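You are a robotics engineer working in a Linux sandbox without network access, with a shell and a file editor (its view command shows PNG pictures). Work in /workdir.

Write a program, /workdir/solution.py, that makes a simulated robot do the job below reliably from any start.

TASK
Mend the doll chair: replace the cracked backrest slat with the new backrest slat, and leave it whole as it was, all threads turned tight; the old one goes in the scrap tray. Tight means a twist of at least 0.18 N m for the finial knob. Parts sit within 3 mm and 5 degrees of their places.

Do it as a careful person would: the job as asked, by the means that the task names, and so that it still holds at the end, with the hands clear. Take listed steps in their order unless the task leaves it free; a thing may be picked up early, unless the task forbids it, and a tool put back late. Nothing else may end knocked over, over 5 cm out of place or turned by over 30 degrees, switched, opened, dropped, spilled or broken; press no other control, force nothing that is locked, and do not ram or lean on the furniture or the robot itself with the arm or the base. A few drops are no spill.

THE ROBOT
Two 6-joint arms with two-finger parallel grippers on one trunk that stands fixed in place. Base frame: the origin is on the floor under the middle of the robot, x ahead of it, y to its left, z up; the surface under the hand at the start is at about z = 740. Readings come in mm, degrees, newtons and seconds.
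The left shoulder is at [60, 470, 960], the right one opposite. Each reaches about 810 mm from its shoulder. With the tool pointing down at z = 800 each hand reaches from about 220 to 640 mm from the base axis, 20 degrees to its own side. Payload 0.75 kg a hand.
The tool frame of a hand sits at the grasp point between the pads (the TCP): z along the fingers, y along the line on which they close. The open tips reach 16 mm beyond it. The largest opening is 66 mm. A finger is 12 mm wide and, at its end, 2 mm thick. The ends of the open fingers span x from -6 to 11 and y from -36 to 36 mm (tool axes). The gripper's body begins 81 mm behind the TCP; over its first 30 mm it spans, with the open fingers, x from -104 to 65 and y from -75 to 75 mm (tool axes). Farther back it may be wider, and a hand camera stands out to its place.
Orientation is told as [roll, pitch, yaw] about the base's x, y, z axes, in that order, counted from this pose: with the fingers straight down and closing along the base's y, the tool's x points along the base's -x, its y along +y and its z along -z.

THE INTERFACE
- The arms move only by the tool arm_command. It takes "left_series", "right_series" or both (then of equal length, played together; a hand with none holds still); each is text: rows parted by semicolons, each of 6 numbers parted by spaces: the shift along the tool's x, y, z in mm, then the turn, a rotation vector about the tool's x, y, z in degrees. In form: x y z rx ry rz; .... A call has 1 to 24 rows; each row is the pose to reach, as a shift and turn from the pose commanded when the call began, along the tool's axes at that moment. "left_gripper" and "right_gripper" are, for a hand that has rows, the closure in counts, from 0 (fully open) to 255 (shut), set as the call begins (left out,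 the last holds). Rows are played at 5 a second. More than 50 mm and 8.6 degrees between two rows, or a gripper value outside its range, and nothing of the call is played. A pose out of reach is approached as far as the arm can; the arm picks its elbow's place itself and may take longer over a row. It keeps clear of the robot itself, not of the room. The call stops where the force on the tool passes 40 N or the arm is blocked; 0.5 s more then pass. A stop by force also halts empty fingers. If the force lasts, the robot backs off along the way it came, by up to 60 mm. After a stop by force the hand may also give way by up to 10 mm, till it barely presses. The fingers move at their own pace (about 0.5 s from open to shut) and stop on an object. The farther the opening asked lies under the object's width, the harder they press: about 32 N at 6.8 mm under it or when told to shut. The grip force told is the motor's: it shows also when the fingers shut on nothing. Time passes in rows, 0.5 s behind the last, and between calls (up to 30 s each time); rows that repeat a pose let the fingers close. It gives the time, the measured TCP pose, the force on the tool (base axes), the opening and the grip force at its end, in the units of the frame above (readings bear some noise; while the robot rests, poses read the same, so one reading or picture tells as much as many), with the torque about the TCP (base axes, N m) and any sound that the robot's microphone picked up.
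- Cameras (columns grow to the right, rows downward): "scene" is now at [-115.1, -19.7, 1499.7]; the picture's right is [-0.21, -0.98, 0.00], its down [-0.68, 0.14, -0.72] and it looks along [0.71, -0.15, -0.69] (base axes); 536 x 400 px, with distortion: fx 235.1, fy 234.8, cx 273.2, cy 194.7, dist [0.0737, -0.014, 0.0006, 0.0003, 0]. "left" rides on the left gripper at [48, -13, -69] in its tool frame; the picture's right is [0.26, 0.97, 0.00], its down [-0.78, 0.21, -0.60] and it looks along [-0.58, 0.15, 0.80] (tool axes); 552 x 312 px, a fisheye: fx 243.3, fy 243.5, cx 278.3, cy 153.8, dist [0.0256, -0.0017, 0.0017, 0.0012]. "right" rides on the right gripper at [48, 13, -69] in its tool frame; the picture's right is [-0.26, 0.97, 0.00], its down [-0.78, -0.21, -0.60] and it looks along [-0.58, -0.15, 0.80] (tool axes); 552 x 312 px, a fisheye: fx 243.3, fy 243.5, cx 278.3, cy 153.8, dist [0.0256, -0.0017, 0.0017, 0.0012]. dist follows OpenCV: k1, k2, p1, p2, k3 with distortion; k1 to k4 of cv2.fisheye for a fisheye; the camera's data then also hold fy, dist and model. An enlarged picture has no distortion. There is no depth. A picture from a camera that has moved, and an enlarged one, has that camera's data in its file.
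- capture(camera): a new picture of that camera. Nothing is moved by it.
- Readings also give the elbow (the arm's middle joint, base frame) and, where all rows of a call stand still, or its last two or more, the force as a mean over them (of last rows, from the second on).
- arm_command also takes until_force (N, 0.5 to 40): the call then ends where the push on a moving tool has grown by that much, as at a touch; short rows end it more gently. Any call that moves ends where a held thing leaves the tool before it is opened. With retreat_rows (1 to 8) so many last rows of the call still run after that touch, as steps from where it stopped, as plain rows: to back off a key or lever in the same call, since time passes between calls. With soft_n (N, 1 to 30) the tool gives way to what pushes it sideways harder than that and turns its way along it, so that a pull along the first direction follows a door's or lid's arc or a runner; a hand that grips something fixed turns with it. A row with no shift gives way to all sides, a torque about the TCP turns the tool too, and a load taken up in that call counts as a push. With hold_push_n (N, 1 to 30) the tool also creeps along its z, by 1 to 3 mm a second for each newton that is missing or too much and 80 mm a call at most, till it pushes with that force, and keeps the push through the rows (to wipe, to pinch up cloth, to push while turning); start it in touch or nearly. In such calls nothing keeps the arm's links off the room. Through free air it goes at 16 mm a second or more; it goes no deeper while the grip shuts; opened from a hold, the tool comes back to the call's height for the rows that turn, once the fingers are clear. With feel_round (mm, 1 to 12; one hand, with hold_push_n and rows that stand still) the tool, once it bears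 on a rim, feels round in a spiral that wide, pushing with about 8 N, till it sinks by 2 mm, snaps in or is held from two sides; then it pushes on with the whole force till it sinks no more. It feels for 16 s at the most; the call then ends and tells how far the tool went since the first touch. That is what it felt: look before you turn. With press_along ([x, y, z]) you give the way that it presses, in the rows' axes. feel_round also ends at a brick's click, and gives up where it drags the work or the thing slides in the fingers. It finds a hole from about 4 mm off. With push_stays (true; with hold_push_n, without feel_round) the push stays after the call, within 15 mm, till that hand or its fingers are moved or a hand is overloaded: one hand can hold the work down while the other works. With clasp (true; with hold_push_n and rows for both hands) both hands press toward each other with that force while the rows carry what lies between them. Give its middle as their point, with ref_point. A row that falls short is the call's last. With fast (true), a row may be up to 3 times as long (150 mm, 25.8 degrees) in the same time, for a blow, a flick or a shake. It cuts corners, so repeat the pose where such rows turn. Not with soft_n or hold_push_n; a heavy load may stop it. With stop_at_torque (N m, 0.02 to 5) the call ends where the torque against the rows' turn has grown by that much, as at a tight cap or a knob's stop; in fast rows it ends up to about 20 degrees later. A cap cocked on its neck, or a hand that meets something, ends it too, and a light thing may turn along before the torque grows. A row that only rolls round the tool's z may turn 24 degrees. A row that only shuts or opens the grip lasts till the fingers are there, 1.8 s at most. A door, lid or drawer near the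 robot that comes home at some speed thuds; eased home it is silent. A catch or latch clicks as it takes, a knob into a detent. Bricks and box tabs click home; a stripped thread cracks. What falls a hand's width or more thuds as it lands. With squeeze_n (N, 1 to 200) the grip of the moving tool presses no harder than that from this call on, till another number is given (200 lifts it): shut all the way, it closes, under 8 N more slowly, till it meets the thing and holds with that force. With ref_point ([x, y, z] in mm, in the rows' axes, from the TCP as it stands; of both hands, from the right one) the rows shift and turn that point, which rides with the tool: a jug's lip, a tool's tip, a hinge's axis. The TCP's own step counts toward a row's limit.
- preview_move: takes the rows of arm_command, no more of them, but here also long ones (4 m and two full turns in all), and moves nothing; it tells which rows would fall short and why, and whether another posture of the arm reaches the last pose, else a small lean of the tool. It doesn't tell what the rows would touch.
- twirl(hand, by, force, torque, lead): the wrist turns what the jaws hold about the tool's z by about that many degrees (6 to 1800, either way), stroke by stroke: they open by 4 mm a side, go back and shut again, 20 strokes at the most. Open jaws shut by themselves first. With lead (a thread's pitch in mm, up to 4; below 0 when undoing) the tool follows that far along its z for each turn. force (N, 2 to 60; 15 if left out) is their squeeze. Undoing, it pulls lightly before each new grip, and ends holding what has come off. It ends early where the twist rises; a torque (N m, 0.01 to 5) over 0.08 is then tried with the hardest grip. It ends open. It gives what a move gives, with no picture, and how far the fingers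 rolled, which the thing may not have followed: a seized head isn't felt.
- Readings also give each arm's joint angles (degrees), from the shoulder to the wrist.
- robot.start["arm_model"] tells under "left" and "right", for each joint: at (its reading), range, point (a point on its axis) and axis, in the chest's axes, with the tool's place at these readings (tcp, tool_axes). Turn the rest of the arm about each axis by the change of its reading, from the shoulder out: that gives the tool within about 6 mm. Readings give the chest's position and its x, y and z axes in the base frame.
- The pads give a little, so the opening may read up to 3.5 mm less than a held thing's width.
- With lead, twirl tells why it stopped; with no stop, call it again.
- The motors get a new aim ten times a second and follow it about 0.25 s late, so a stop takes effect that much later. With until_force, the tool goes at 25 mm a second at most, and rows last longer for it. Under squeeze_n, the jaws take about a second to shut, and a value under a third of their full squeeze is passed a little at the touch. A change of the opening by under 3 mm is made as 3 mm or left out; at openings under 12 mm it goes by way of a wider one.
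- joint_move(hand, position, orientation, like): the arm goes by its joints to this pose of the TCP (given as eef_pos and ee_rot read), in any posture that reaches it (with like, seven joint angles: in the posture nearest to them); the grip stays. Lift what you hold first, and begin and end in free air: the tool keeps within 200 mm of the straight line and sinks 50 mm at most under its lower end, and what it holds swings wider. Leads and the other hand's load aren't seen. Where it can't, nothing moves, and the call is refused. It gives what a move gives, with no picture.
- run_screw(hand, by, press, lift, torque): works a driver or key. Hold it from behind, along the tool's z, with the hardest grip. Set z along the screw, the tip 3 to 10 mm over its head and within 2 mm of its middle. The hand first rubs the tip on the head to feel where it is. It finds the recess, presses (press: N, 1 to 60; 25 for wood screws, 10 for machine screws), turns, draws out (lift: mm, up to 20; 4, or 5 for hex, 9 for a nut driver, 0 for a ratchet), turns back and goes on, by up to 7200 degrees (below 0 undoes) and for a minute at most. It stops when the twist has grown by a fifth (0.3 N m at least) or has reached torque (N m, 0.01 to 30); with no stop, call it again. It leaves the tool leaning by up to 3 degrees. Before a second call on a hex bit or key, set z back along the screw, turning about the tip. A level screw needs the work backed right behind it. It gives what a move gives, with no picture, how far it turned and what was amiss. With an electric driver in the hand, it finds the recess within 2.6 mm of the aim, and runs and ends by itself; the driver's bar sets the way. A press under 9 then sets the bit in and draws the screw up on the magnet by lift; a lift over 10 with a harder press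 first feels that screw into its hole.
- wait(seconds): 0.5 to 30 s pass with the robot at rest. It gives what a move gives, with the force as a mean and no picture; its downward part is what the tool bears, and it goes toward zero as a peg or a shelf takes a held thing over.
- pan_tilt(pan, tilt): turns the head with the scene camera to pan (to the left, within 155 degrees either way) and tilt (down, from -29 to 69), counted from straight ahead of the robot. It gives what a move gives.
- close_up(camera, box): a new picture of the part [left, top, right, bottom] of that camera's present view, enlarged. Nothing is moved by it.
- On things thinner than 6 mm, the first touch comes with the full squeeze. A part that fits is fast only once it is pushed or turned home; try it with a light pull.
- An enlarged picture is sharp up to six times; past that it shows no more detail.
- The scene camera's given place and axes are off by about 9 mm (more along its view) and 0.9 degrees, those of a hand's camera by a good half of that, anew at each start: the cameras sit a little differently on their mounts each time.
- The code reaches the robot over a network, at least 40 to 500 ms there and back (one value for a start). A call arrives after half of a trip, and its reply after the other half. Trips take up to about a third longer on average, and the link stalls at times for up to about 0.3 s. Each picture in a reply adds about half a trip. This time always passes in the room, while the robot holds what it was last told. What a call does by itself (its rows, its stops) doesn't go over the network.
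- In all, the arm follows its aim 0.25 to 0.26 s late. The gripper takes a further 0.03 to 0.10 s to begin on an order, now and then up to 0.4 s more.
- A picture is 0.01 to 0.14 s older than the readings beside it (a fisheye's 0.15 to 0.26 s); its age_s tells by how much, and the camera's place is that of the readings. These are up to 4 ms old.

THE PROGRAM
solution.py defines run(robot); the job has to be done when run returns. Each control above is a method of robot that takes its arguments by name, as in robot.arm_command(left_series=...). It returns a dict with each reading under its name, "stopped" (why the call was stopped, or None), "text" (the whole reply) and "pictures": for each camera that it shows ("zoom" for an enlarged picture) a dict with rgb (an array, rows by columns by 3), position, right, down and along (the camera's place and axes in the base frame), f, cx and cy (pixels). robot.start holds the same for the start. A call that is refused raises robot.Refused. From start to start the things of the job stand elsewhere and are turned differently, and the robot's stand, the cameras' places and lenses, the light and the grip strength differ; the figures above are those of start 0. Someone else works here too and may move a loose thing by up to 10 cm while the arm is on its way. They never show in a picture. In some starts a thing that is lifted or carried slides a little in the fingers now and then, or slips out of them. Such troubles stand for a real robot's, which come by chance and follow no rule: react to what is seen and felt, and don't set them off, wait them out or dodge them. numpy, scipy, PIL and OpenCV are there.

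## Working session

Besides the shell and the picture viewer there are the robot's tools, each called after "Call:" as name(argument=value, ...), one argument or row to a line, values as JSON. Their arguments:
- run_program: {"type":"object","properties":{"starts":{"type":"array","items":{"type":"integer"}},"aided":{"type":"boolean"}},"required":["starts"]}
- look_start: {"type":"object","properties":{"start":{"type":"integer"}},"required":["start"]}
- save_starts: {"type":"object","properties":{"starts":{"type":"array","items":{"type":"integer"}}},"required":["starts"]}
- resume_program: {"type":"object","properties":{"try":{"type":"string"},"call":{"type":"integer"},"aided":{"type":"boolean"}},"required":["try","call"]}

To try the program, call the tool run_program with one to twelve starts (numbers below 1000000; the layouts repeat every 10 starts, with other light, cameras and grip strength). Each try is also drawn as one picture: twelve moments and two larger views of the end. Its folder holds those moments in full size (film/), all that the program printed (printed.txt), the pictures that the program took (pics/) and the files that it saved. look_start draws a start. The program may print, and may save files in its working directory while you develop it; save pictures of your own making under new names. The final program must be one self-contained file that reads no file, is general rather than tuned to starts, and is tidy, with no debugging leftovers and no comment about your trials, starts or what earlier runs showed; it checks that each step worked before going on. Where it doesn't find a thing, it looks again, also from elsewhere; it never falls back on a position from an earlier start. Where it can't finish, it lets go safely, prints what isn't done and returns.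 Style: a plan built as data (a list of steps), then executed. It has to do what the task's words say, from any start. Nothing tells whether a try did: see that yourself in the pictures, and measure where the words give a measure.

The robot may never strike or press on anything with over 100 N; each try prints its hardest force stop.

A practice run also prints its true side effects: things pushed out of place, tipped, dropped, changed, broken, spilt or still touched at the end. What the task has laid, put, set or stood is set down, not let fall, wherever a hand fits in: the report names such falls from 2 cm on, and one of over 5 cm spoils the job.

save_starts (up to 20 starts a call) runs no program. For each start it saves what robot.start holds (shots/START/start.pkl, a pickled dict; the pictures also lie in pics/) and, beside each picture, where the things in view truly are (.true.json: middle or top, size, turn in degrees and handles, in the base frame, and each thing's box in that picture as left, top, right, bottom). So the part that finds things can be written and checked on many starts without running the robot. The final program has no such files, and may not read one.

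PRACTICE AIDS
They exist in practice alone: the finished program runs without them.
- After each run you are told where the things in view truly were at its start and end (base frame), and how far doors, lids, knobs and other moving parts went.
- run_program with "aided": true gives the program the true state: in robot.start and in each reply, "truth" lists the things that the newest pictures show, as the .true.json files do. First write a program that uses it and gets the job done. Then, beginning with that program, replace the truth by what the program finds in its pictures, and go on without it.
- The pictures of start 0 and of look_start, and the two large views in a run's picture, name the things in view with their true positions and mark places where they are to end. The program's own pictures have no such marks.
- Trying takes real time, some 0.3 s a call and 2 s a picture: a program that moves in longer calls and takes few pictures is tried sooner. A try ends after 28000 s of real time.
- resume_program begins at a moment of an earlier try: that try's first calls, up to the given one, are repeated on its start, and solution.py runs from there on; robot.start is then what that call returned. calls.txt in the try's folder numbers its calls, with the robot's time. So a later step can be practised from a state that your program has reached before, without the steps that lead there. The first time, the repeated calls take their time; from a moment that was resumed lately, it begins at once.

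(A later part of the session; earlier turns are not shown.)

```bash
cd /workdir; cat src/40_arm.py src/50_bench.py
```

```text
# ---------------------------------------------------------------- the arms

JOINTS = [0, 1, 3, 4, 5, 6]  # the readings' third joint does not move
STICK = np.array([0.30, 0.50, 0.42, 0.33, 0.15, 0.30])  # how far a command must lead a joint to move it
CREEP = np.array([0.25, 0.40, 0.50, 0.25, 0.05, 0.15])  # how far a slowly moving joint trails its command
SAG = np.array([0.0, -0.25, -0.05, 0.0, -0.1, 0.0])  # the lead that holds a joint against its weight
IDLE = np.array([0.75, 0, 0, 0.75, 0, 0.75])  # share of the trail that is taken back where a joint is to stay
TRAVEL = TABLE + 320  # at this height of the tool a held part passes over the chair
FAST_ROLL = 23.9


class Trouble(Exception):
    """A step did not work."""


class Arm:
    """One arm. Poses given to it and told by it are true ones: readings corrected by `offsets`."""

    def __init__(self, robot, hand):
        self.robot, self.hand = robot, hand
        model, chest = robot.start["arm_model"][hand], np.array(robot.start["chest position"])
        self.zero, self.limits = np.array(model["at"])[JOINTS], np.array(model["range"])[JOINTS]
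        self.points, self.axes = np.array(model["point"])[JOINTS] + chest, unit(np.array(model["axis"])[JOINTS])
        self.tool = pose(Rotation.from_matrix(np.array(model["tool_axes"]).T).as_matrix(), model["tcp"] + chest)
        self.shoulder = self.points[1]
        self.offsets = self.usual_offsets = np.zeros(6)
        self.lead, self.side = SAG, np.zeros(6)
        self.take(robot.start)
        self.resync()
        self.lens = robot.start["pictures"][hand]
        self.mount = self.given_mount = inv(self.read) @ given_pose(self.lens)

    def chain(self, q):
        """Tool pose, joint axes and points on them at the joint angles q."""
        T, axes, points = EYE, [], []
        for axis, point, angle in zip(self.axes, self.points, q - self.zero):
            axes.append(T[:3, :3] @ axis)
            points.append(xf(T, point))
            R = rot(axis * angle)
            T = T @ pose(R, point - R @ point)
        return T @ self.tool, np.array(axes), np.array(points)

    def solve(self, T, q):
        """Joint angles near q for the tool pose T, and how far they miss it."""
        for _ in range(30):
            F, axes, points = self.chain(q)
            miss = np.r_[T[:3, 3] - F[:3, 3], 3.5 * rotvec(T[:3, :3] @ F[:3, :3].T)]
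            if np.abs(miss).max() < 1e-3:
                break
            J = np.vstack([np.radians(np.cross(axes, F[:3, 3] - points)).T, 3.5 * axes.T])
            step = np.linalg.solve(J.T @ J + 1e-3 * np.eye(6), J.T @ miss)
            q = q + step * min(1.0, 20 / np.abs(step).max())
        return q, np.abs(miss).max()

    def bearing(self, T):
        return np.degrees(np.arctan2(T[1, 3] - self.shoulder[1], T[0, 3] - self.shoulder[0]))

    def angles(self, T, near=None):
        """Joint readings at which the tool is truly at T, near the given ones or else in the usual posture.
        None where T is out of reach."""
        if near is None:
            seed = self.zero.copy()
            seed[0] += wrap(self.bearing(T) - self.bearing(self.tool)) * self.axes[0, 2]
            F, axes, _ = self.chain(seed)
            seed[5] += rotvec(T[:3, :3] @ F[:3, :3].T) @ axes[5]
            q, miss = self.solve(T, seed)
            q[5] = wrap(q[5])
        else:
            q, miss = self.solve(T, near + self.offsets)
        q = q - self.offsets
        inside = (q > self.limits[:, 0] + 2).all() and (q < self.limits[:, 1] - 2).all()
        spare = 8 * (near is None)  # the ways to and from a pose need some more room than the pose itself
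        bent = q[2] > 14 and q[4] > 8 + spare and q[1] > spare - 32  # no straight elbow or wrist, no leaning far back
        return q if miss < 0.1 and inside and bent else None

    def reaches(self, *poses):
        return all(self.angles(T) is not None for T in poses)

    def take(self, reply):
        self.reply = reply
        R = Rotation.from_euler("xyz", self.reading("ee_rot"), degrees=True).as_matrix() @ DOWN
        self.read = pose(R, self.reading("eef_pos"))
        self.q = self.solve(self.read, np.array(self.reading("joint angles"))[JOINTS])[0]
        self.pose = self.chain(self.q + self.offsets)[0]

    def reading(self, name):
        return self.reply[f"{self.hand}_{name}"]

    def resync(self):
        """After a stop the robot takes the pose that it reads as the commanded one."""
        self.commanded, self.goal = self.read, self.pose

    def relearn(self, offsets):
        self.offsets = offsets
        self.take(self.reply)
        self.goal = self.pose

    def send(self, rows, opening=None, **options):
        """Commands rows of shifts and turns. Returns why they were stopped, or None."""
        for first in range(0, len(rows), 24):
            back = inv(se3(rows[first - 1])) if first else EYE
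            part = [six(back @ se3(row)) if first else row for row in rows[first:first + 24]]
            options[f"{self.hand}_series"] = "; ".join(" ".join(f"{v:.3f}" for v in row) for row in part)
            if opening is not None:
                options[f"{self.hand}_gripper"] = int(round(255 * (1 - opening / 66)))
            self.take(self.robot.arm_command(**options))
            if self.reply["stopped"]:
                self.resync()
                return self.reply["stopped"]
            self.commanded = self.commanded @ se3(part[-1])
        return None

    def play(self, joint_rows, opening=None):
        why = self.send([six(inv(self.commanded) @ self.chain(q)[0]) for q in joint_rows], opening)
        if why:
            raise Trouble(f"the {self.hand} arm was stopped: {why}")

    def path(self, poses, step, turn):
        """Joint readings along straight lines from the present goal through the poses."""
        A, rows = self.goal, [self.solve(self.goal, self.q + self.offsets)[0] - self.offsets]
        for B in poses:
            far, angle = gap(A, B)
            count = max(1, int(np.ceil(max(far / step, angle / turn))))
            for k in range(1, count + 1):
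                rows.append(self.angles(between(A, B, k / count), rows[-1]))
                if rows[-1] is None:
                    raise Trouble(f"the {self.hand} arm does not reach {np.round(B[:3, 3])}")
            A = B
        return np.array(rows)

    def move(self, *poses, step=40.0, turn=7.2, opening=None):
        """Moves in straight lines, leading each joint by its friction."""
        q = self.path(poses, step, turn)
        rows = list(q[1:] + SAG + STICK * np.clip(np.diff(q, axis=0) / 0.05, -1, 1))
        self.goal, self.lead, self.side = poses[-1], SAG, np.zeros(6)
        self.play(rows + [rows[-1], q[-1] + SAG], opening)

    def settle(self, T, points, within):
        """Brings the tool to rest at T, until the points that ride with it lie that near their places. A joint
        trails by the same amount whenever it creeps up from the same side, so the run-up is repeated with a
        corrected lead. It comes from the side from which the joint will go on when the tool sinks."""
        if gap(self.goal, T)[0] > 15 or gap(self.goal, T)[1] > 2:
            self.move(T, step=15, turn=4)
        target, lower = self.path([T, shift(z=-1) @ T], 100, 20)[-2:]
        side = np.where(lower - target < -0.02, -1.0, 1.0)
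        self.lead, self.goal, self.side = self.lead + (side - self.side) * CREEP, T, side
        dip = (xf(T, points) - xf(self.chain(target + self.offsets - 1.5 * side)[0], points))[:, 2].max()
        run_up = np.r_[1, np.linspace(1, 0, 8), 0][:, None] * (1.5 * side + max(dip, 0) * (lower - target))
        for k in range(5):
            self.play(target + self.lead - run_up)
            if gap(self.pose, T)[0] > 20:
                raise Trouble(f"the {self.hand} arm does not get to {np.round(T[:3, 3])}")
            miss = (xf(self.pose, points) - xf(T, points)) * (1, 1, 0.5)
            if np.linalg.norm(miss, axis=1).max() < within:
                break
            self.lead = self.lead + (target - self.q) * (0.9 if k == 0 else 0.6)
        idle = side * IDLE * (np.abs(lower - target) < 0.02)
        self.lead, self.side = self.lead - idle * CREEP, side - idle

    def sink(self, by, step=3.0):
        """Goes on slowly, straight down, with the lead that settling has found."""
        T = shift(z=-by) @ self.goal
        q = self.path([T], step, 1.0)[1:] + self.lead
        self.goal = T
        self.play(list(q) + [q[-1]])

    def ease(self):
        """Takes back the lead, which would make the joints creep on during a long stay."""
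        self.lead, self.side = self.lead - self.side * STICK, np.zeros(6)
        self.play(self.path([self.goal], 100, 20)[-1:] + self.lead)

    def grip(self, opening):
        why = self.send(np.zeros((3, 6)), opening)
        if why:
            raise Trouble(f"the {self.hand} hand was stopped: {why}")

    def roll(self, by, step=FAST_ROLL, wait=0, **options):
        """Turns the wrist's last joint alone, after `wait` still rows. Returns why it was stopped, or None."""
        rolls = [0] * wait + list(np.linspace(0, by, 1 + max(1, int(np.ceil(abs(by) / step))))[1:])
        self.goal = self.goal @ pose(rz(by))
        return self.send([(0, 0, 0, 0, 0, angle) for angle in rolls], **options)

    def overhead(self, T):
        """T raised to the travelling height, and shifted, turned upright or rolled as far as the arm's reach asks."""
        inward, turned = rz(self.bearing(T)) @ (-1, 0, 0), (T, fingers_down(T))
        tries = [*product(turned, range(0, 200, 15)), *product(turned, range(-20, -101, -20))]
        for roll, (A, far) in product((0, -25, 25), tries):
            high = shift(*(far * inward + (0, 0, max(0, TRAVEL - T[2, 3])))) @ A @ pose(rz(roll))
            q = self.angles(high)
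            if q is not None and q[2] > 25:
                return high
        raise Trouble(f"the {self.hand} arm does not reach over {np.round(T[:3, 3])}")

    def way_in(self, T):
        """The poses by which the tool comes over T. A level tool gets there upright and then swings down."""
        if not is_level(T):
            return [self.overhead(T)]
        over = shift(z=max(0, TRAVEL - T[2, 3])) @ T
        return [self.overhead(fingers_down(over)), over]

    def travel(self, T, opening=None):
        """Goes up, across and down to T. The way across is bent as the joints would go, so that the wrist turns
        the way that its range allows."""
        if max(gap(self.goal, T)) < 15:
            return self.move(T, step=15, turn=5, opening=opening)
        if is_level(self.goal):
            self.move(*self.way_in(self.goal)[::-1], step=20, turn=5)
            self.relearn(self.usual_offsets)
        start, (over, *swing) = self.overhead(self.goal), self.way_in(T)
        via = self.chain((self.path([start], 100, 20)[-1] + self.angles(over)) / 2 + self.offsets)[0]
        via[2, 3] = (start[2, 3] + over[2, 3]) / 2
        way = [start] * bool(gap(self.goal, start)[0] > 10) + [self.overhead(via)] * bool(max(gap(start, over)) > 60)
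        self.move(*way, over, step=30 if self.reading("finger_force") > 5 else 40, opening=opening)
        if max(gap(over, T)) > 1:
            self.move(*swing, T, step=30 if gap(over, T)[0] > 100 else 15, turn=5)


# ---------------------------------------------------------------- what stands on the table, and the eyes on it

# How far a thing may be from where it is believed to be, in its own axes (mm and degrees), by what it rests on.
DOUBT = {"table": (10, 10, 1, 0.4, 0.4, 10), "chair": (2, 2, 5, 1.5, 1.5, 2), "hand": (4, 0.7, 5, 0.2, 6, 1)}
DOUBT_ASKEW = (12, 12, 12, 10, 10, 10)  # of a part that has fallen across something
RECOGNISED = 0.6  # share of an outline that must lie on edges in the pictures
CONFIRMED = 0.48  # the same for a thing that is seen where it is expected
SURE = 0.85  # a long thing that has shifted along its own sides stays under this
CHAIR_CENTRE = np.array([0, -40, 150.0])
BACKREST = np.array(list(product((-95, 95), (-14, 14), (106, 280))))
CELL, CELLS = 10.0, 70  # the map of the table reaches this many cells from the right shoulder


class Thing:
    """A shape that rests `on` the table, the chair or the right hand, at the pose `at` in that frame.
    One that is "lost" is left out of the scene; `at` then tells where to seek it first."""

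    def __init__(self, shape, on, at):
        self.shape, self.on, self.at = shape, on, at


class Bench:
    def __init__(self, robot):
        self.robot = robot
        self.left, self.right = Arm(robot, "left"), Arm(robot, "right")
        self.lenses = dict(robot.start["pictures"])
        self.head = given_pose(self.lenses["scene"])
        self.head_fix = self.left_fix = EYE  # from what the head and the left arm read to the right arm's frame
        self.camera_doubt = {"right": (6, 1.5), "left": (3, 0.8), "scene": (10, 0.9)}
        self.things, self.maps = {}, {}
        self.floor = TABLE

    # ------------------------------------------------------------ where things are

    def where(self, name, trial=None):
        thing = self.things[name]
        at = (trial or {}).get(name, thing.at)
        if thing.on in ("table", "lost"):
            return at
        return (self.right.pose if thing.on == "hand" else self.where("chair", trial)) @ at

    def note(self, name, on, T):
        thing = self.things[name]
        thing.on, thing.at = on, EYE
        thing.at = inv(self.where(name)) @ T

    def standing(self, T, height=0.0):
        return flat(T[0, 3], T[1, 3], yaw_of(T), self.floor + height)

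    def in_tray(self, points):
        if "tray" not in self.known():
            return False
        return bool((np.abs(xf(inv(self.where("tray")), points)) < TRAY.size / 2)[..., :2].all())

    def resting_on(self, base):
        return [name for name, thing in self.things.items() if thing.on == base]

    def with_riders(self, name):
        return [name] + self.resting_on(name)

    def known(self):
        return [name for name, thing in self.things.items() if thing.on != "lost"]

    def scene(self, trial=None):
        return {name: (self.things[name].shape.solids, self.where(name, trial)) for name in self.known()}

    def hands(self):
        return {arm.hand: (hand_shape(arm.reading("opening")).solids, self.camera(arm.hand) @ inv(arm.mount))
                for arm in (self.left, self.right)}

    def others(self, name):
        return [other for other in self.known() if other not in self.with_riders(name)]

    def obstacles(self, names, trial=None):
        return [(self.things[name].shape, self.where(name, trial)) for name in names]

    # ------------------------------------------------------------ pictures

    def camera(self, name):
        if name == "scene":
            return self.head_fix @ self.head
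        if name == "left":
            return self.left_fix @ self.left.pose @ self.left.mount
        return self.right.pose @ self.right.mount

    def turn_head(self, pan, tilt):
        self.robot.pan_tilt(pan=pan, tilt=tilt)
        self.lenses["scene"] = self.robot.capture(camera="scene")["pictures"]["scene"]
        self.head = given_pose(self.lenses["scene"])

    def shot(self, camera, points, margin=8):
        """An enlarged picture round the points, with the camera's name and pose."""
        lens, C = self.lenses[camera], self.camera(camera)
        height, width = lens["rgb"].shape[:2]
        rim = 0 if camera == "scene" else 65  # the far sides of a fisheye do not enlarge well
        uv = project(lens, xf(inv(C), points))
        low = np.clip(uv.min(0) - margin, (rim, 0), (width - rim - 41, height - 41))
        high = np.clip(uv.max(0) + margin, low + 40, (width - rim - 1, height - 1))
        reply = self.robot.close_up(camera=camera, box=[int(v) for v in (*low, *high)])
        return camera, reply["pictures"]["zoom"], C

    def fit(self, shots, names, first=None, reaches=(14, 9, 6, 4, 3, 3)):
        """Fits the named things to the pictures. Returns their poses, as `at`, and the fit."""
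        start = {name: (first or {}).get(name, self.things[name].at) for name in names}
        about = xf(self.where(names[0], start), self.things[names[0]].shape.middle)
        hands = self.hands()
        sigma = []
        for name in names:
            thing = self.things[name]
            doubt = DOUBT_ASKEW if thing.on == "table" and is_askew(start[name]) else DOUBT[thing.on]
            sigma += doubt[:5] + (10 if thing.shape is KNOB else doubt[5],)
        sigma += [doubt for camera, _, _ in shots for doubt in np.repeat(self.camera_doubt[camera], 3)]

        def poses(x):
            return {name: start[name] @ orbit(EYE, v, self.things[name].shape.middle)
                    for name, v in zip(names, x.reshape(-1, 6))}

        def views(x):
            scene = {**self.scene(poses(x)), **hands}
            return [(pic, orbit(C, v, about), scene, names)
                    for (_, pic, C), v in zip(shots, x.reshape(-1, 6)[len(names):])]

        fit = Fit(views, sigma, reaches)
        return poses(fit.x), fit

    def look(self, names, cameras, points, alternatives=(), need=CONFIRMED):
        """Measures the named things anew. If they are not recognised about where they are believed to be, the
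        last of them is also tried at the alternatives, which are moves in its own frame. Tells how well all of them
        agree with the pictures; 0 if less than is needed."""
        shots = [self.shot(camera, points) for camera in cameras]
        last, middle = self.things[names[-1]].at, self.things[names[-1]].shape.middle
        tries = []
        for move in [np.zeros(6), *alternatives]:
            at, fit = self.fit(shots, names, {names[-1]: last @ orbit(EYE, move, middle)})
            tries.append((min(fit.agreement(name) for name in names), at))
            if tries[-1][0] > RECOGNISED + 0.15:
                break
        agreement, at = max(tries, key=lambda t: t[0])
        if agreement <= need:
            return 0.0
        for name in names:
            self.things[name].at = at[name]
        return agreement

    def seek(self, shot, name, near, radius, turn):
        """The pose within a radius and a turn of `near` at which a thing agrees best with the picture, and how well."""
        shape, (camera, pic, C) = self.things[name].shape, shot
        turn = min(turn, shape.period / 2)
        turns = np.linspace(-turn, turn, 2 * int(np.ceil(turn / 10)) + 1)
        scene = self.scene()
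        others = {other: scene[other] for other in self.others(name)}
        standing = {other: scene[other] for other in others if self.things[other].on != "hand"}
        twins = [self.where(other) for other in others if self.things[other].shape.whole is shape.whole]

        def rate(guess, raised):
            """Fits a guess, raised along the line of sight."""
            sight = guess[:3, 3] - C[:3, 3]
            pixels = 10 * min(pic["f"] / np.linalg.norm(sight), 1 / FINEST)
            first = {name: shift(*(sight * raised / sight[2])) @ guess}
            at, fit = self.fit([shot], [name], first, np.r_[np.geomspace(max(pixels, 6), 3, 5), 3])
            T = at[name]
            score = fit.agreement() * min(1.0, in_view(pic, C, standing, xf(T, shape.skin)).mean() / 0.6)
            on_table = not self.maps or self.margin("table", T[None, :3, 3]) > 0
            return score * (on_table and all(gap(T, twin)[0] > 15 for twin in twins)), T

        best = (0.0, None)
        for guess in guesses(pic, C, others, shape, near, radius, turns):
            raised = TRAY_FLOOR * (shape not in (TRAY, CHAIR) and self.in_tray(guess[:3, 3]))
            best = max(best, rate(guess, raised), key=lambda t: t[0])
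            if best[0] > SURE:
                return best
        if best[0] > 0.3 and camera == "right" and shape.whole in (RAIL, SLAT):
            askew = [rate(best[1] @ pose(rot((0, slope, 0))), 14) for slope in (-10, 10)]
            best = max([best] + [t for t in askew if t[0] > SURE and is_askew(t[1])], key=lambda t: t[0])
        return best

    def search(self, shot, name, near, radius, turn=180, need=RECOGNISED):
        """Seeks a thing on the table, and tells if it was found. If it may be turned any way, it may have fallen."""
        thing = self.things[name]
        best = (need, thing.on, thing.shape, thing.at)
        for shape in sorted(thing.shape.stances, key=lambda s: s is not thing.shape)[:None if turn == 180 else 1]:
            thing.on, thing.shape = "table", shape
            agreement, at = self.seek(shot, name, near, radius, turn)
            if agreement > best[0]:
                best = (agreement + 0.03, "table", shape, at)
        _, thing.on, thing.shape, thing.at = best
        return best[0] > need

    def follow(self, shot, name, radius=140):
        """Seeks a thing where it was last seen, and else within a radius of that. Tells if it was found."""
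        last = self.standing(self.where(name))
        return self.search(shot, name, last, 15, 15, self.sure(name)) or self.search(shot, name, last, radius)

    def sure(self, name):
        return RECOGNISED if self.things[name].shape.whole is KNOB else SURE

    def darkness(self, shot, name):
        """The share of a slat's front that is much darker than its wood, as a crack is."""
        _, pic, C = shot
        face = xf(self.where(name), list(product(np.linspace(-40, 40, 41), [-6], np.linspace(14, 30, 9))))
        light = sample(features(pic), project(pic, xf(inv(C), face))[None])[0, :, 1]
        return float(np.mean(light < np.percentile(light, 75) - 0.6))

    # ------------------------------------------------------------ calibration

    def sight_chair(self, camera, doubt):
        """The camera's pose in the chair's frame, from a new picture; None where the chair is not recognised."""
        W = self.where("chair")
        arm = self.left if camera == "left" else self.right
        points = xf(W, np.vstack([CHAIR.corners * (1, 1, 0.45), BACKREST]))
        if camera == "right":
            points = np.vstack([points, xf(arm.pose, list(product((-6, 12), (-36, 36), (2, 18))))])
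        _, pic, C = self.shot(camera, points, 2 * doubt)
        scene = {name: (self.things[name].shape.solids, inv(W) @ self.where(name))
                 for name in self.with_riders("chair")}
        names = [name for name in ("chair", "rail") if name in scene]
        C, fit = place_camera(pic, inv(W) @ C, scene, names, CHAIR_CENTRE, doubt)
        scene["hand"] = (hand_shape(arm.reading("opening")).solids, C @ inv(arm.mount))
        for name in self.resting_on("hand") if arm is self.right else []:
            scene[name] = (self.things[name].shape.solids, C @ inv(arm.mount) @ self.things[name].at)
        C, fit = place_camera(pic, C, scene, names, CHAIR_CENTRE, 0)
        return (pic, C, fit) if fit.agreement() > RECOGNISED + 0.05 else None

    def calibrate(self, sightings):
        """Finds the right arm's joint offsets, its camera's mount and the chair's place from sightings of the
        chair, each with the joint readings and the opening. The fingertips in the pictures tie the mount down."""
        arm, W = self.right, self.where("chair")

        def weight(information, mm, degrees):
            spread = np.linalg.inv(information) + np.diag(np.repeat([mm, degrees], 3) ** 2)
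            return np.linalg.cholesky(np.linalg.inv(spread)).T

        def chair(x):
            return shift(*x[:3]) @ W @ pose(rz(x[3]))

        def misses(x, tips):
            rows = [x / [100, 100, 1, 30, 6, 6, 6, 0.6, 0.6, 0.6, 0.01, 0.6, 0.8, 4, 4, 4]]
            for (_, C, _, q, _), w in zip(sightings, weights):
                camera = inv(chair(x)) @ arm.chain(q + x[10:])[0] @ arm.given_mount @ se3(x[4:10])
                rows.append(w @ six(shift(*-CHAIR_CENTRE) @ camera @ inv(C) @ shift(*CHAIR_CENTRE)))
            return np.concatenate(rows + [w @ (x[4:10] - mount) for mount, w in tips])

        weights = [weight(fit.information, 0.3, 0.08) for _, _, fit, _, _ in sightings]
        x = least_squares(misses, np.zeros(16), loss="soft_l1", args=([],)).x
        ends = [(pic, {"tips": ([finger(side, opening, mm, mm == 20) for side in (-1, 1) for mm in (20, 40)], EYE)})
                for pic, _, _, _, opening in sightings]
        fit = Fit(lambda v: [(pic, arm.given_mount @ se3(x[4:10] + v), scene, ["tips"]) for pic, scene in ends],
                  [2, 2, 2, 0.4, 0.4, 0.4], (14, 10, 6, 4, 3), spacing=3)
        if fit.agreement() > RECOGNISED:
            tips = [(x[4:10] + fit.x, weight(fit.information / 4, 0.15, 0.05))]
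            x = least_squares(misses, x, loss="soft_l1", args=(tips,)).x
        arm.usual_offsets, arm.mount = x[10:], arm.given_mount @ se3(x[4:10])
        arm.relearn(arm.usual_offsets)
        self.camera_doubt["right"] = (0.3, 0.1)
        self.things["chair"].at, self.floor = chair(x), chair(x)[2, 3]

    def calibrate_here(self):
        """Learns how the right arm's readings err in an unusual posture, from one look at the chair. If too
        little of the chair is in view, the hand draws back for the look."""
        arm, here = self.right, self.right.goal
        for back in (0, 50, 100):
            arm.move(here @ shift(z=-back), step=15)
            sighting = self.sight_chair("right", 5)
            if sighting:
                tool = self.where("chair") @ sighting[1] @ inv(arm.mount)
                arm.relearn(arm.solve(tool, arm.q + arm.offsets)[0] - arm.q)
                return arm.move(here, step=15)
        raise Trouble("the hand's camera does not recognise the chair")

    def align_head(self):
        """Moves the head camera into the right arm's frame."""
        _, pic, C = self.shot("scene", xf(self.where("chair"), np.vstack([CHAIR.corners, BACKREST])), 12)
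        scene, about = {**self.scene(), **self.hands()}, xf(self.where("chair"), CHAIR_CENTRE)
        _, before, after = slide(pic, C, scene, ["chair", "rail"], np.radians(3) * pic["f"], (-2, 0, 2), 12)
        aside = np.r_[(before - after).mean(0), 0] * xf(inv(C), about)[2] / pic["f"]
        fit = Fit(lambda x: [(pic, orbit(C, x, about), scene, ["chair", "rail"])], [30, 30, 10, 1, 1, 3],
                  (16, 12, 8, 5, 3, 3), np.r_[C[:3, :3] @ aside, 0, 0, 0])
        if fit.agreement() < RECOGNISED:
            raise Trouble("the head camera does not recognise the chair")
        self.head_fix, self.camera_doubt["scene"] = orbit(EYE, fit.x, about) @ self.head_fix, (2, 0.2)

    # ------------------------------------------------------------ the map of the table

    def map_table(self, pic):
        """Notes for each cell how far the bare table reaches round it, and how far the room for the hand, which
        also has the space in front of the table."""
        C, steps = self.camera("scene"), np.arange(-CELLS, CELLS + 1) * CELL
        cells = np.array([(x, y, 0) for x in steps for y in steps]) + np.r_[self.right.shoulder[:2], self.floor]
        uv = project(pic, xf(inv(C), cells))
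        shown = (uv > 0).all(1) & (uv < pic["rgb"].shape[1::-1]).all(1)
        hidden = np.isfinite(cast(self.scene(), C[:3, 3], unit(cells - C[:3, 3]))[0])
        feat = sample(features(pic), uv[None])[0]
        places = np.array([self.where(name)[:3, 3] for name in self.resting_on("table")])
        apart = np.linalg.norm(cells[:, None] - places, axis=2).min(1)
        change = feat - np.median(feat[shown & ~hidden & (apart < 150)], axis=0)
        bare = shown & (change > (-0.2, -0.9, -0.1)).all(1) & (change < (0.17, 0.35, 0.15)).all(1)
        grid, kernel = (len(steps), len(steps)), np.ones((3, 3), np.uint8)
        table = bare.reshape(grid).astype(np.uint8) | cv2.dilate(hidden.reshape(grid).astype(np.uint8), kernel)
        _, labels = cv2.connectedComponents(cv2.morphologyEx(table, cv2.MORPH_OPEN, kernel), connectivity=4)
        table = (labels == labels.flat[np.argmin(apart)]).astype(np.uint8)
        table = cv2.morphologyEx(table, cv2.MORPH_CLOSE, kernel)
        room = np.maximum.accumulate(table[::-1], axis=0)[::-1].copy()
        for name, mask in (("table", table), ("room", room)):
            inward, outward = (cv2.distanceTransform(m, cv2.DIST_L2, 5) for m in (mask, 1 - mask))
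            self.maps[name] = CELL * (inward - outward)

    def margin(self, which, points):
        """How far the points lie within the "table" or the "room"."""
        cell = (points[:, :2] - self.right.shoulder[:2]) / CELL + CELLS
        return float(sample(self.maps[which], cell[None, :, ::-1]).min()) - CELL / 2
```

```bash
cd /workdir; sed -n 1,400p src/60_job.py
```

```text
# ---------------------------------------------------------------- the steps of the job

KNOBS = {"left knob": -STUD_X, "right knob": STUD_X}
ASIDE = {"left": pose(DOWN, (300, 360, 1130)), "right": pose(DOWN, (370, -480, 1080))}
HEAD = (-20, 50)
WORK_AREA = np.array(list(product((230, 680), (-640, 100), (TABLE, TABLE + 200))))  # what the right arm reaches
MIDDLE = flat(430, -250, -90)
OVER_GRIP = 36.0  # with the tool this far over its grip, the fingertips clear any of the parts
OVER_PLACE = 45.0  # a part this far over its place clears the tray's rim
CRAMPED = 4.0  # with less room round it than this, the hand does not take a part in the usual way
DRAW = 60  # so far the chair or a part is drawn aside, to make room for the hand

# Where else a part may be than it is believed to be: slid in the fingers, or not down on its seat.
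SLIDES = [(0, 0, z, 0, turn, 0)
          for z, turn in ((0, 7), (0, -7), (-7, 0), (0, 16), (0, -16), (-7, 10), (-7, -10), (0, 28), (0, -28))]
RAISED = [(0, 0, z, 0, 0, 0) for z in (-5, 5, 12, 20)]

# The left camera faces the backrest from over the seat; the left fingers press on the seat. In the chair's frame.
WATCH = pose(rot((-121, 0, 0)), (0, -260, 300))
STEADY = [pose(rz(90) @ rot((0, -lean, 0)) @ rz(180) @ DOWN, (x, -112, 140))
          for x, lean in ((0, 40), (15, 46), (30, 50), (45, 52))]

TURN_HEIGHT = RAIL_TOP + 29  # of the tool, while it turns a knob
TURN_OPENING = 38
FULL_THREAD = 360 * THREAD / PITCH  # degrees from free to snug
SNUG, TIGHT, AIM_TORQUE = 0.14, 0.28, 0.33  # readings in N m, with the wrist's friction; a twist of 0.18 is asked


class Job(Bench):
    """Each step first looks how things stand, so that it can be taken up again after trouble."""

    def __init__(self, robot):
        super().__init__(robot)
        self.seats = {"cracked slat": shift(z=LOWER_SLOT), "sound slat": shift(z=UPPER_SLOT), "rail": shift(z=POST_TOP),
                      **{name: shift(x, 0, RAIL_TOP) for name, x in KNOBS.items()}}
        self.things["chair"] = Thing(CHAIR, "table", MIDDLE)
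        for name, seat in self.seats.items():
            self.things[name] = Thing(KNOB if name in KNOBS else RAIL if name == "rail" else SLAT, "chair", seat)
        for name in KNOBS:
            self.things[name].at = self.seats[name] @ pose(rz(KNOB.period / 2))
        self.left_task = self.home = None
        self.drawn = 0
        self.to_park = [*KNOBS, "rail", "sound slat"]
        self.screwed = dict.fromkeys(KNOBS, FULL_THREAD)

    # ------------------------------------------------------------ finding things

    def overview(self):
        return self.shot("scene", WORK_AREA, 0)

    def vantage(self, T):
        """The tool pose, clear of the walls, from which the right camera has a free view of a thing gripped at T."""
        T = T @ se3((22, 0, 0, 0, 11, 0))
        inward = unit((MIDDLE[:3, 3] - T[:3, 3]) * (1, 1, 0))
        lack = max(0, 28 - self.margin("room", xf(T, HAND.skin)))
        return self.right.overhead(shift(*(1.3 * lack * inward)) @ T)

    def surroundings(self, name, radius):
        far = radius + self.things[name].shape.size[0] / 2
        return self.where(name)[:3, 3] + list(product((-far, far), (-far, far), (0, 40)))

    def find(self, name):
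        """Seeks a thing all over the table: with the head camera, then with the hand's from several places."""
        self.right.travel(ASIDE["right"])
        middle = self.standing(MIDDLE)
        if self.search(self.overview(), name, middle, 380):
            return
        for bearing, yaw in ((-5, 0), (20, 0), (40, 20), (40, 80), (15, -90)):
            place = self.right.shoulder + rz(bearing) @ (340, 0, TRAVEL - self.right.shoulder[2] + 20)
            self.right.travel(pose(rz(yaw) @ DOWN, place))
            ahead = self.standing(self.right.pose @ shift(x=-120))
            shot = self.shot("right", xf(ahead, list(product((-200, 200), (-250, 250), [0]))))
            if self.search(shot, name, ahead, 260):
                return
        raise Trouble(f"the {name} is nowhere to be seen")

    def sight(self, name):
        """Looks from above for a part on the table, and seeks it if it is gone. One that has moved may have pushed
        its neighbours."""
        last = self.where(name)
        for _ in range(2):
            self.face(name)
            self.right.travel(self.vantage(self.where(name) @ self.things[name].shape.grip))
            shot = self.shot("right", self.surroundings(name, 90))
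            if self.follow(shot, name):
                for other in self.neighbours(name) if gap(last, self.where(name))[0] > 12 else []:
                    self.follow(shot, other, 40)
                return
            self.find(name)
        raise Trouble(f"the hand's camera does not recognise the {name}")

    def neighbours(self, name):
        """The parts of the chair that lie near a thing on the table."""
        points = xf(self.where(name), self.things[name].shape.skin)
        return [other for other in self.resting_on("table")
                if other != name and other in self.seats and clearance(points, self.obstacles([other])) < 40]

    def confirm(self, name):
        """Measures a thing on the table from close by. A rail on its head shows only by standing too high."""
        thing, last = self.things[name], self.where(name)
        seen = self.look([name], ["right"], xf(last, thing.shape.corners))
        if seen < SURE:
            shot, turn = self.shot("right", self.surroundings(name, 25)), 180 if name in KNOBS else 15
            seen = self.search(shot, name, self.standing(last), 25, turn, max(seen + 0.05, RECOGNISED)) or seen
        if thing.shape is RAIL and not is_askew(thing.at) and thing.at[2, 3] > self.floor + TRAY_FLOOR + 3:
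            thing.shape, thing.at = RAIL.stances[-1], self.standing(thing.at)
        if not seen or gap(last, thing.at)[0] > 20:
            raise Trouble(f"the {name} is not where it should be")

    def take_stock(self):
        """Notes which of the larger things on the table have been moved since they were last seen."""
        shot = self.overview()
        for name in self.resting_on("table"):
            last = self.standing(self.where(name))
            if name not in ("chair", "cracked slat", *KNOBS) and not self.search(shot, name, last, 15, 10):
                self.search(shot, name, last, 140)

    def cameras(self):
        return ("right", "scene", "left") if self.left_task == "watch" else ("right", "scene")

    def measure(self, name, alternatives=(), need=CONFIRMED):
        """Measures the chair and a part on it or held over it. Returns the part's pose in the chair's frame."""
        thing, believed = self.things[name], self.things[name].at
        for again in (False, True):
            if again:
                last = self.standing(self.where("chair"))
                self.search(self.shot("scene", xf(last, CHAIR.corners), 12), "chair", last, 15, 10)
            points = np.vstack([xf(self.where("chair"), BACKREST), xf(self.where(name), thing.shape.corners)])
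            seen = self.look(["chair", name], self.cameras(), points, alternatives, need)
            at = inv(self.where("chair")) @ self.where(name) @ thing.shape.frame
            if seen and at[2, 3] > self.seats[name][2, 3] - 4:
                return at
            thing.at = believed
        raise Trouble(f"the chair or the {name} is not where it should be")

    def measure_chair(self):
        """Measures the chair. From above it shows mostly its rail, if that is on it."""
        if self.things["rail"].on == "chair":
            self.measure("rail")
            self.things["rail"].at = self.seats["rail"]
        elif not self.look(["chair"], self.cameras(), xf(self.where("chair"), BACKREST)):
            raise Trouble("the chair is not where it should be")

    def ends(self, name):
        """The ends of a part's foot, or of the chair's top."""
        half = self.things[name].shape.whole.size[0] / 2 * (name not in KNOBS)
        return [(-half, 0, 0), (half, 0, 0)] if name != "chair" else [(-60, 0, 230), (60, 0, 230)]

    def misplacement(self, name, at, seat):
        """How far the foot of a part lies across the chair, along it and above it from a seat, at worst."""
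        miss = xf(at, self.ends(name)) - xf(seat, self.ends(name))
        return np.abs(miss[:, 1]).max(), np.abs(miss[:, 0]).max(), miss[:, 2].max()

    # ------------------------------------------------------------ getting ready

    def survey(self):
        self.left.move(ASIDE["left"], opening=66)
        self.turn_head(*HEAD)
        self.find("chair")

    def learn_arm(self):
        """Looks at the chair from several sides, to learn how the right arm's readings err."""
        arm, sightings = self.right, []
        for aside, pitch, roll, opening in ((-45, 10, 0, 66), (-25, 25, 12, 50), (0, 30, -15, 50), (15, 10, 15, 50),
                                            (50, 20, -12, 66), (75, 10, 10, 40), (15, 15, -10, 66)):
            W = self.where("chair")
            for lean, far in product((0, 12), range(280, 420, 15)):
                R = rz(arm.bearing(W) + aside) @ rot((0, -pitch - lean, 0)) @ DOWN @ rot((roll, 0, 0))
                T = pose(R, xf(W, CHAIR_CENTRE) - R @ xf(arm.mount, far * unit(np.array([0, -0.15, 1]))))
                if T[2, 3] > TRAVEL and arm.reaches(T):
                    arm.travel(T, opening)
                    sighting = self.sight_chair("right", 8)
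                    if sighting:
                        sightings.append((*sighting, arm.q, arm.reading("opening")))
                    break
        if len(sightings) < 4:
            self.find("chair")
            raise Trouble("the hand's camera did not recognise the chair often enough")
        self.calibrate(sightings)

    def take_inventory(self):
        self.right.travel(ASIDE["right"], 66)
        self.align_head()
        shot = self.shot("scene", xf(self.where("chair"), BACKREST))
        if self.darkness(shot, "sound slat") > self.darkness(shot, "cracked slat") + 0.05:
            self.seats["sound slat"], self.seats["cracked slat"] = shift(z=LOWER_SLOT), shift(z=UPPER_SLOT)
            for name in ("sound slat", "cracked slat"):
                self.things[name].at = self.seats[name]
            self.to_park.remove("sound slat")
        self.seats["new slat"] = self.seats["cracked slat"]
        for name, shape in (("tray", TRAY), ("new slat", SLAT)):
            self.things[name] = Thing(shape, "lost", MIDDLE)
            self.find(name)
        self.right.travel(ASIDE["right"])
        self.map_table(self.overview()[1])

    # ------------------------------------------------------------ the left hand

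    @staticmethod
    def way_off_seat(T):
        return shift(z=30) @ T, shift(z=70) @ T @ shift(z=-60)

    def left_off_seat(self):
        if self.left_task == "steady":
            self.left.resync()
            self.left.move(*self.way_off_seat(self.left.goal), step=20)
            self.left.resync()  # the push has left the commanded pose lower than the hand was
            self.left_task = None

    def left_aside(self):
        self.left_off_seat()
        self.left.move(shift(z=60) @ self.left.goal if self.left_task else ASIDE["left"], ASIDE["left"], opening=66)
        self.left_task = None

    def watch(self):
        """Brings the left camera in front of the backrest, and learns from the chair where it truly is."""
        if self.left_task == "watch":
            return
        arm = self.left
        self.left_off_seat()
        arm.move(inv(self.left_fix) @ self.where("chair") @ WATCH @ inv(arm.mount), opening=66)
        sighting = self.sight_chair("left", 12)
        if not sighting:
            raise Trouble("the left camera does not recognise the chair")
        self.left_fix = self.where("chair") @ sighting[1] @ inv(arm.pose @ arm.mount)
        self.left_task = "watch"

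    def steady(self):
        """Holds the chair down by its seat, so that it does not turn with a knob."""
        if self.left_task == "steady":
            return
        self.watch()
        arm, poses = self.left, [inv(self.left_fix) @ self.where("chair") @ T for T in STEADY]
        T = next((T for T in poses if arm.reaches(shift(z=50) @ T, *self.way_off_seat(T))), poses[-1])
        arm.move(self.way_off_seat(T)[1], step=25, opening=0)
        arm.move(self.way_off_seat(T)[0], T, step=12)
        self.left_task = "steady"
        down = [float(v) for v in -arm.commanded[2, :3]]
        arm.send(np.zeros((20, 6)), hold_push_n=22, push_stays=True, press_along=down)

    # ------------------------------------------------------------ room for things

    def hand_room(self, G, obstacles):
        """The free space round the hand at G; negative where it does not fit, or is not within easy reach."""
        joints = [self.right.angles(T) for T in (G, shift(z=OVER_GRIP + 10) @ G)]
        if any(q is None or abs(q[3]) > 90 or abs(q[5]) > 165 for q in joints):
            return -100.0
        points = np.maximum(xf(G, HAND.skin), (-np.inf, -np.inf, self.floor + TRAY_FLOOR + 2 * CRAMPED))
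        return min(clearance(points, obstacles), self.margin("room", points) - 15)

    def best_turn(self, shape, T, obstacles, enough=20):
        """Of the poses that look like T, the nearest at which the hand has room enough, with that room."""
        turns = sorted(np.arange(0, 360, shape.period), key=lambda turn: abs(wrap(turn)))
        options = [(T @ pose(rz(turn))) for turn in turns]
        rooms = [min(self.hand_room(option @ shape.grip, obstacles), enough) for option in options]
        return options[int(np.argmax(rooms))], max(rooms)

    def face(self, name):
        """Counts a part on the table as turned the way that suits the hand, and tells the hand's room at it.
        A part that was laid aside is taken the same way round if it can be."""
        thing, enough = self.things[name], 6 if name in ("rail", "sound slat") else 20
        thing.at, room = self.best_turn(thing.shape, upright(thing.at), self.obstacles(self.others(name)), enough)
        return room

    def spare_grip(self, name):
        """A grip for a part in a tight spot, if any: leaning, off its middle, or round a knob from another side."""
        shape, obstacles = self.things[name].shape, self.obstacles(self.others(name))
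        spots = [(part * shape.span, 0) for part in (0, -0.5, 0.5, -1, 1)]
        if shape.whole is KNOB:
            spots = [(0, turn) for turn in (0, 90, 45, 135)]
        grips = [shift(along) @ pose(rz(turn + back)) @ shape.grip @ pose(rot((0, lean, 0)))
                 for (along, turn), lean, back in product(spots, (0, -20, 20, -35, 35), (0, 180))]
        rooms = [min(self.hand_room(self.where(name) @ grip, obstacles), 2 * CRAMPED) for grip in grips]
        return grips[int(np.argmax(rooms))] if max(rooms) > 0 else None

    def parking(self, name):
        """A free spot for a part, far from the chair. The larger parts that are yet to come have first choice."""
        obstacles, chair = self.obstacles(self.others(name)), self.where("chair")[:2, 3]
        steps = np.arange(-520, 521, 15)
        spots = [self.right.shoulder[:2] + d for d in product(steps, steps) if 270 < np.hypot(*d) < 520]
        spots = sorted((spot for spot in spots if self.margin("table", spot[None]) > 25),
                       key=lambda spot: -np.linalg.norm(spot - chair))
        coming = [other for other in self.to_park if self.things[other].on == "chair" and other != name]
        for part in sorted([name] + coming, key=lambda other: -self.things[other].shape.size[0]):
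            shape, best = self.things[part].shape, (-np.inf, None)
            grips = [shape.grip] + [inv(self.things[name].at)] * (part == name)
            for yaw, spot in product((180, 90, 270, 0), spots):
                T = flat(*spot, yaw, self.floor)
                points = xf(T, shape.skin)
                room = min(self.margin("table", points) - 15, self.margin("room", xf(T @ shape.grip, HAND.skin)) - 35)
                if room > best[0]:
                    room = min(room, clearance(points, obstacles) - 35)
                if room > best[0]:
                    room = min(room, *(self.hand_room(T @ grip, obstacles) - 20 for grip in grips))
                if room > best[0]:
                    best = (room, T)
                if best[0] >= 0:
                    break
            if part == name:
                if best[0] < -12:
                    raise Trouble(f"there is no room on the table for the {name}")
                return best[1]
            obstacles.append((shape, best[1]))

    def chair_room(self, T):
        points = xf(T, CHAIR.skin[CHAIR.skin[:, 2] < 60])
        return min(clearance(points, self.obstacles(self.others("chair"))), self.margin("table", points))

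    def work_place(self):
        """A pose of the chair with both knobs in easy reach of the right hand and the seat toward the left one."""
        best = (-np.inf, None)
        for far, bearing, yaw in product((-15, 0, 15), (-5, 0, 5, 10), (-15, 0, 15)):
            x, y, _ = self.right.shoulder + rz(45 + bearing) @ (455 + far, 0, 0)
            T = flat(x, y, 165 + yaw, self.floor)
            chair = self.obstacles(self.with_riders("chair"), {"chair": T})
            rooms = [self.best_turn(SLAT, self.where(name), chair)[1] for name in ("new slat", "tray")]
            score = min(self.chair_room(T), *rooms) - 0.1 * abs(far) - 0.5 * abs(bearing) - 0.2 * abs(yaw)
            tops = [T @ shift(x, 0, 280) @ KNOB.grip for x in KNOBS.values()]
            helps = [T @ STEADY[0], T @ WATCH @ inv(self.left.mount)]
            if score > best[0] and self.right.reaches(*tops) and self.left.reaches(*helps):
                best = (score, T)
        if best[1] is None:
            raise Trouble("there is no place at which both hands reach the chair")
        return best[1]

    def chair_grip(self, places, rolls=(0,)):
        """A grip on the top rail at which the arm reaches the chair at all the places, and the same grip leant
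        toward the seat as far as the first place asks. None where there is no such grip."""
        for elbow, roll, pitch in product((40, 28), rolls, (6, 12, 18)):
            grip, leant = (CHAIR.grip @ pose(rot((lean, 0, 0)) @ rot((0, -pitch, 0))) for lean in (0, roll))
            tools = [places[0] @ leant] + [T @ grip for T in places[1:]]
            joints = [self.right.angles(shift(z=OVER_GRIP + 4) @ T) for T in tools]
            if all(q is not None and q[2] > elbow for q in joints):
                return grip, leant
        return None

    def route(self, goal, grip, leant):
        """A pose by way of which the chair's legs pass the things on the table and its rim."""
        start, best = self.where("chair"), (np.inf, None)

        def way(*poses):
            return [between(A, B, u) for A, B in zip(poses, poses[1:]) for u in np.linspace(0.15, 1, 6)]

        for part, turned, x, y in product((0.5, 1), (0.2, 0.5, 0.8), (0, 30, 60), (-30, 0, 30)):
            via = pose(between(start, goal, turned)[:3, :3], between(start, goal, part)[:3, 3] + (x, y, 0))
            cost = sum(max(0, 20 - self.chair_room(T)) ** 2 for T in way(start, via, goal))
            cost += gap(start, via)[0] + gap(via, goal)[0]
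            tools = [shift(z=36) @ T for T in way(start @ leant, via @ grip, goal @ grip)]
            if cost < best[0] and self.right.reaches(*tools):
                best = (cost, via)
        if best[1] is None:
            raise Trouble("the chair cannot be carried within the arm's reach")
        return best[1]

    # ------------------------------------------------------------ taking and leaving

    def settle(self, name, T, grip, within):
        """Brings the tool to rest at T, judged by the ends of the thing that it has or is to have at `grip`."""
        self.right.settle(T, xf(inv(grip) @ self.things[name].shape.frame, self.ends(name)), within)

    def enclose(self, name, grip):
        """Brings the open fingers round a thing. grip() tells the tool's pose in the thing's frame."""
        arm, thing = self.right, self.things[name]
        arm.travel(shift(z=OVER_GRIP + 4) @ self.where(name) @ grip(), thing.shape.width + 18)
        if thing.on == "chair":
            self.measure(name, RAISED)
        elif name == "chair":
            self.measure_chair()
        else:
            shape, last = thing.shape, thing.at
            self.confirm(name)
            if thing.shape is not shape or gap(last, thing.at)[1] > 30:
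                raise Trouble(f"the {name} lies otherwise than it seemed from above")
        within = 3 if thing.on == "table" and thing.shape in (CHAIR, RAIL, SLAT) else 1.3
        self.settle(name, shift(z=OVER_GRIP) @ upright(self.where(name)) @ grip(), grip(), within)
        arm.sink(OVER_GRIP, 4)
        if gap(arm.pose, arm.goal)[0] > 10:
            raise Trouble(f"the fingers have met something at the {name}")

    def holds(self, name):
        return -4.5 < self.right.reading("opening") - self.things[name].shape.width < 9

    def close_on(self, name):
        self.right.grip(0)
        if not self.holds(name):
            raise Trouble(f"the fingers did not close on the {name}")

    def release(self, name, on, T):
        """Opens, and draws back till the fingers are clear."""
        arm, thing = self.right, self.things[name]
        arm.grip(thing.shape.width + (10 if is_level(arm.goal) else 18))
        if on == "chair":
            thing.shape = thing.shape.whole
        self.note(name, on, T)
        arm.move(arm.goal @ shift(z=-OVER_GRIP - 8), step=8)

    def pick(self, name):
        """Takes a part off the chair or the table. One that is found on its head is first turned over."""
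        thing = self.things[name]
        for _ in thing.shape.stances:
```

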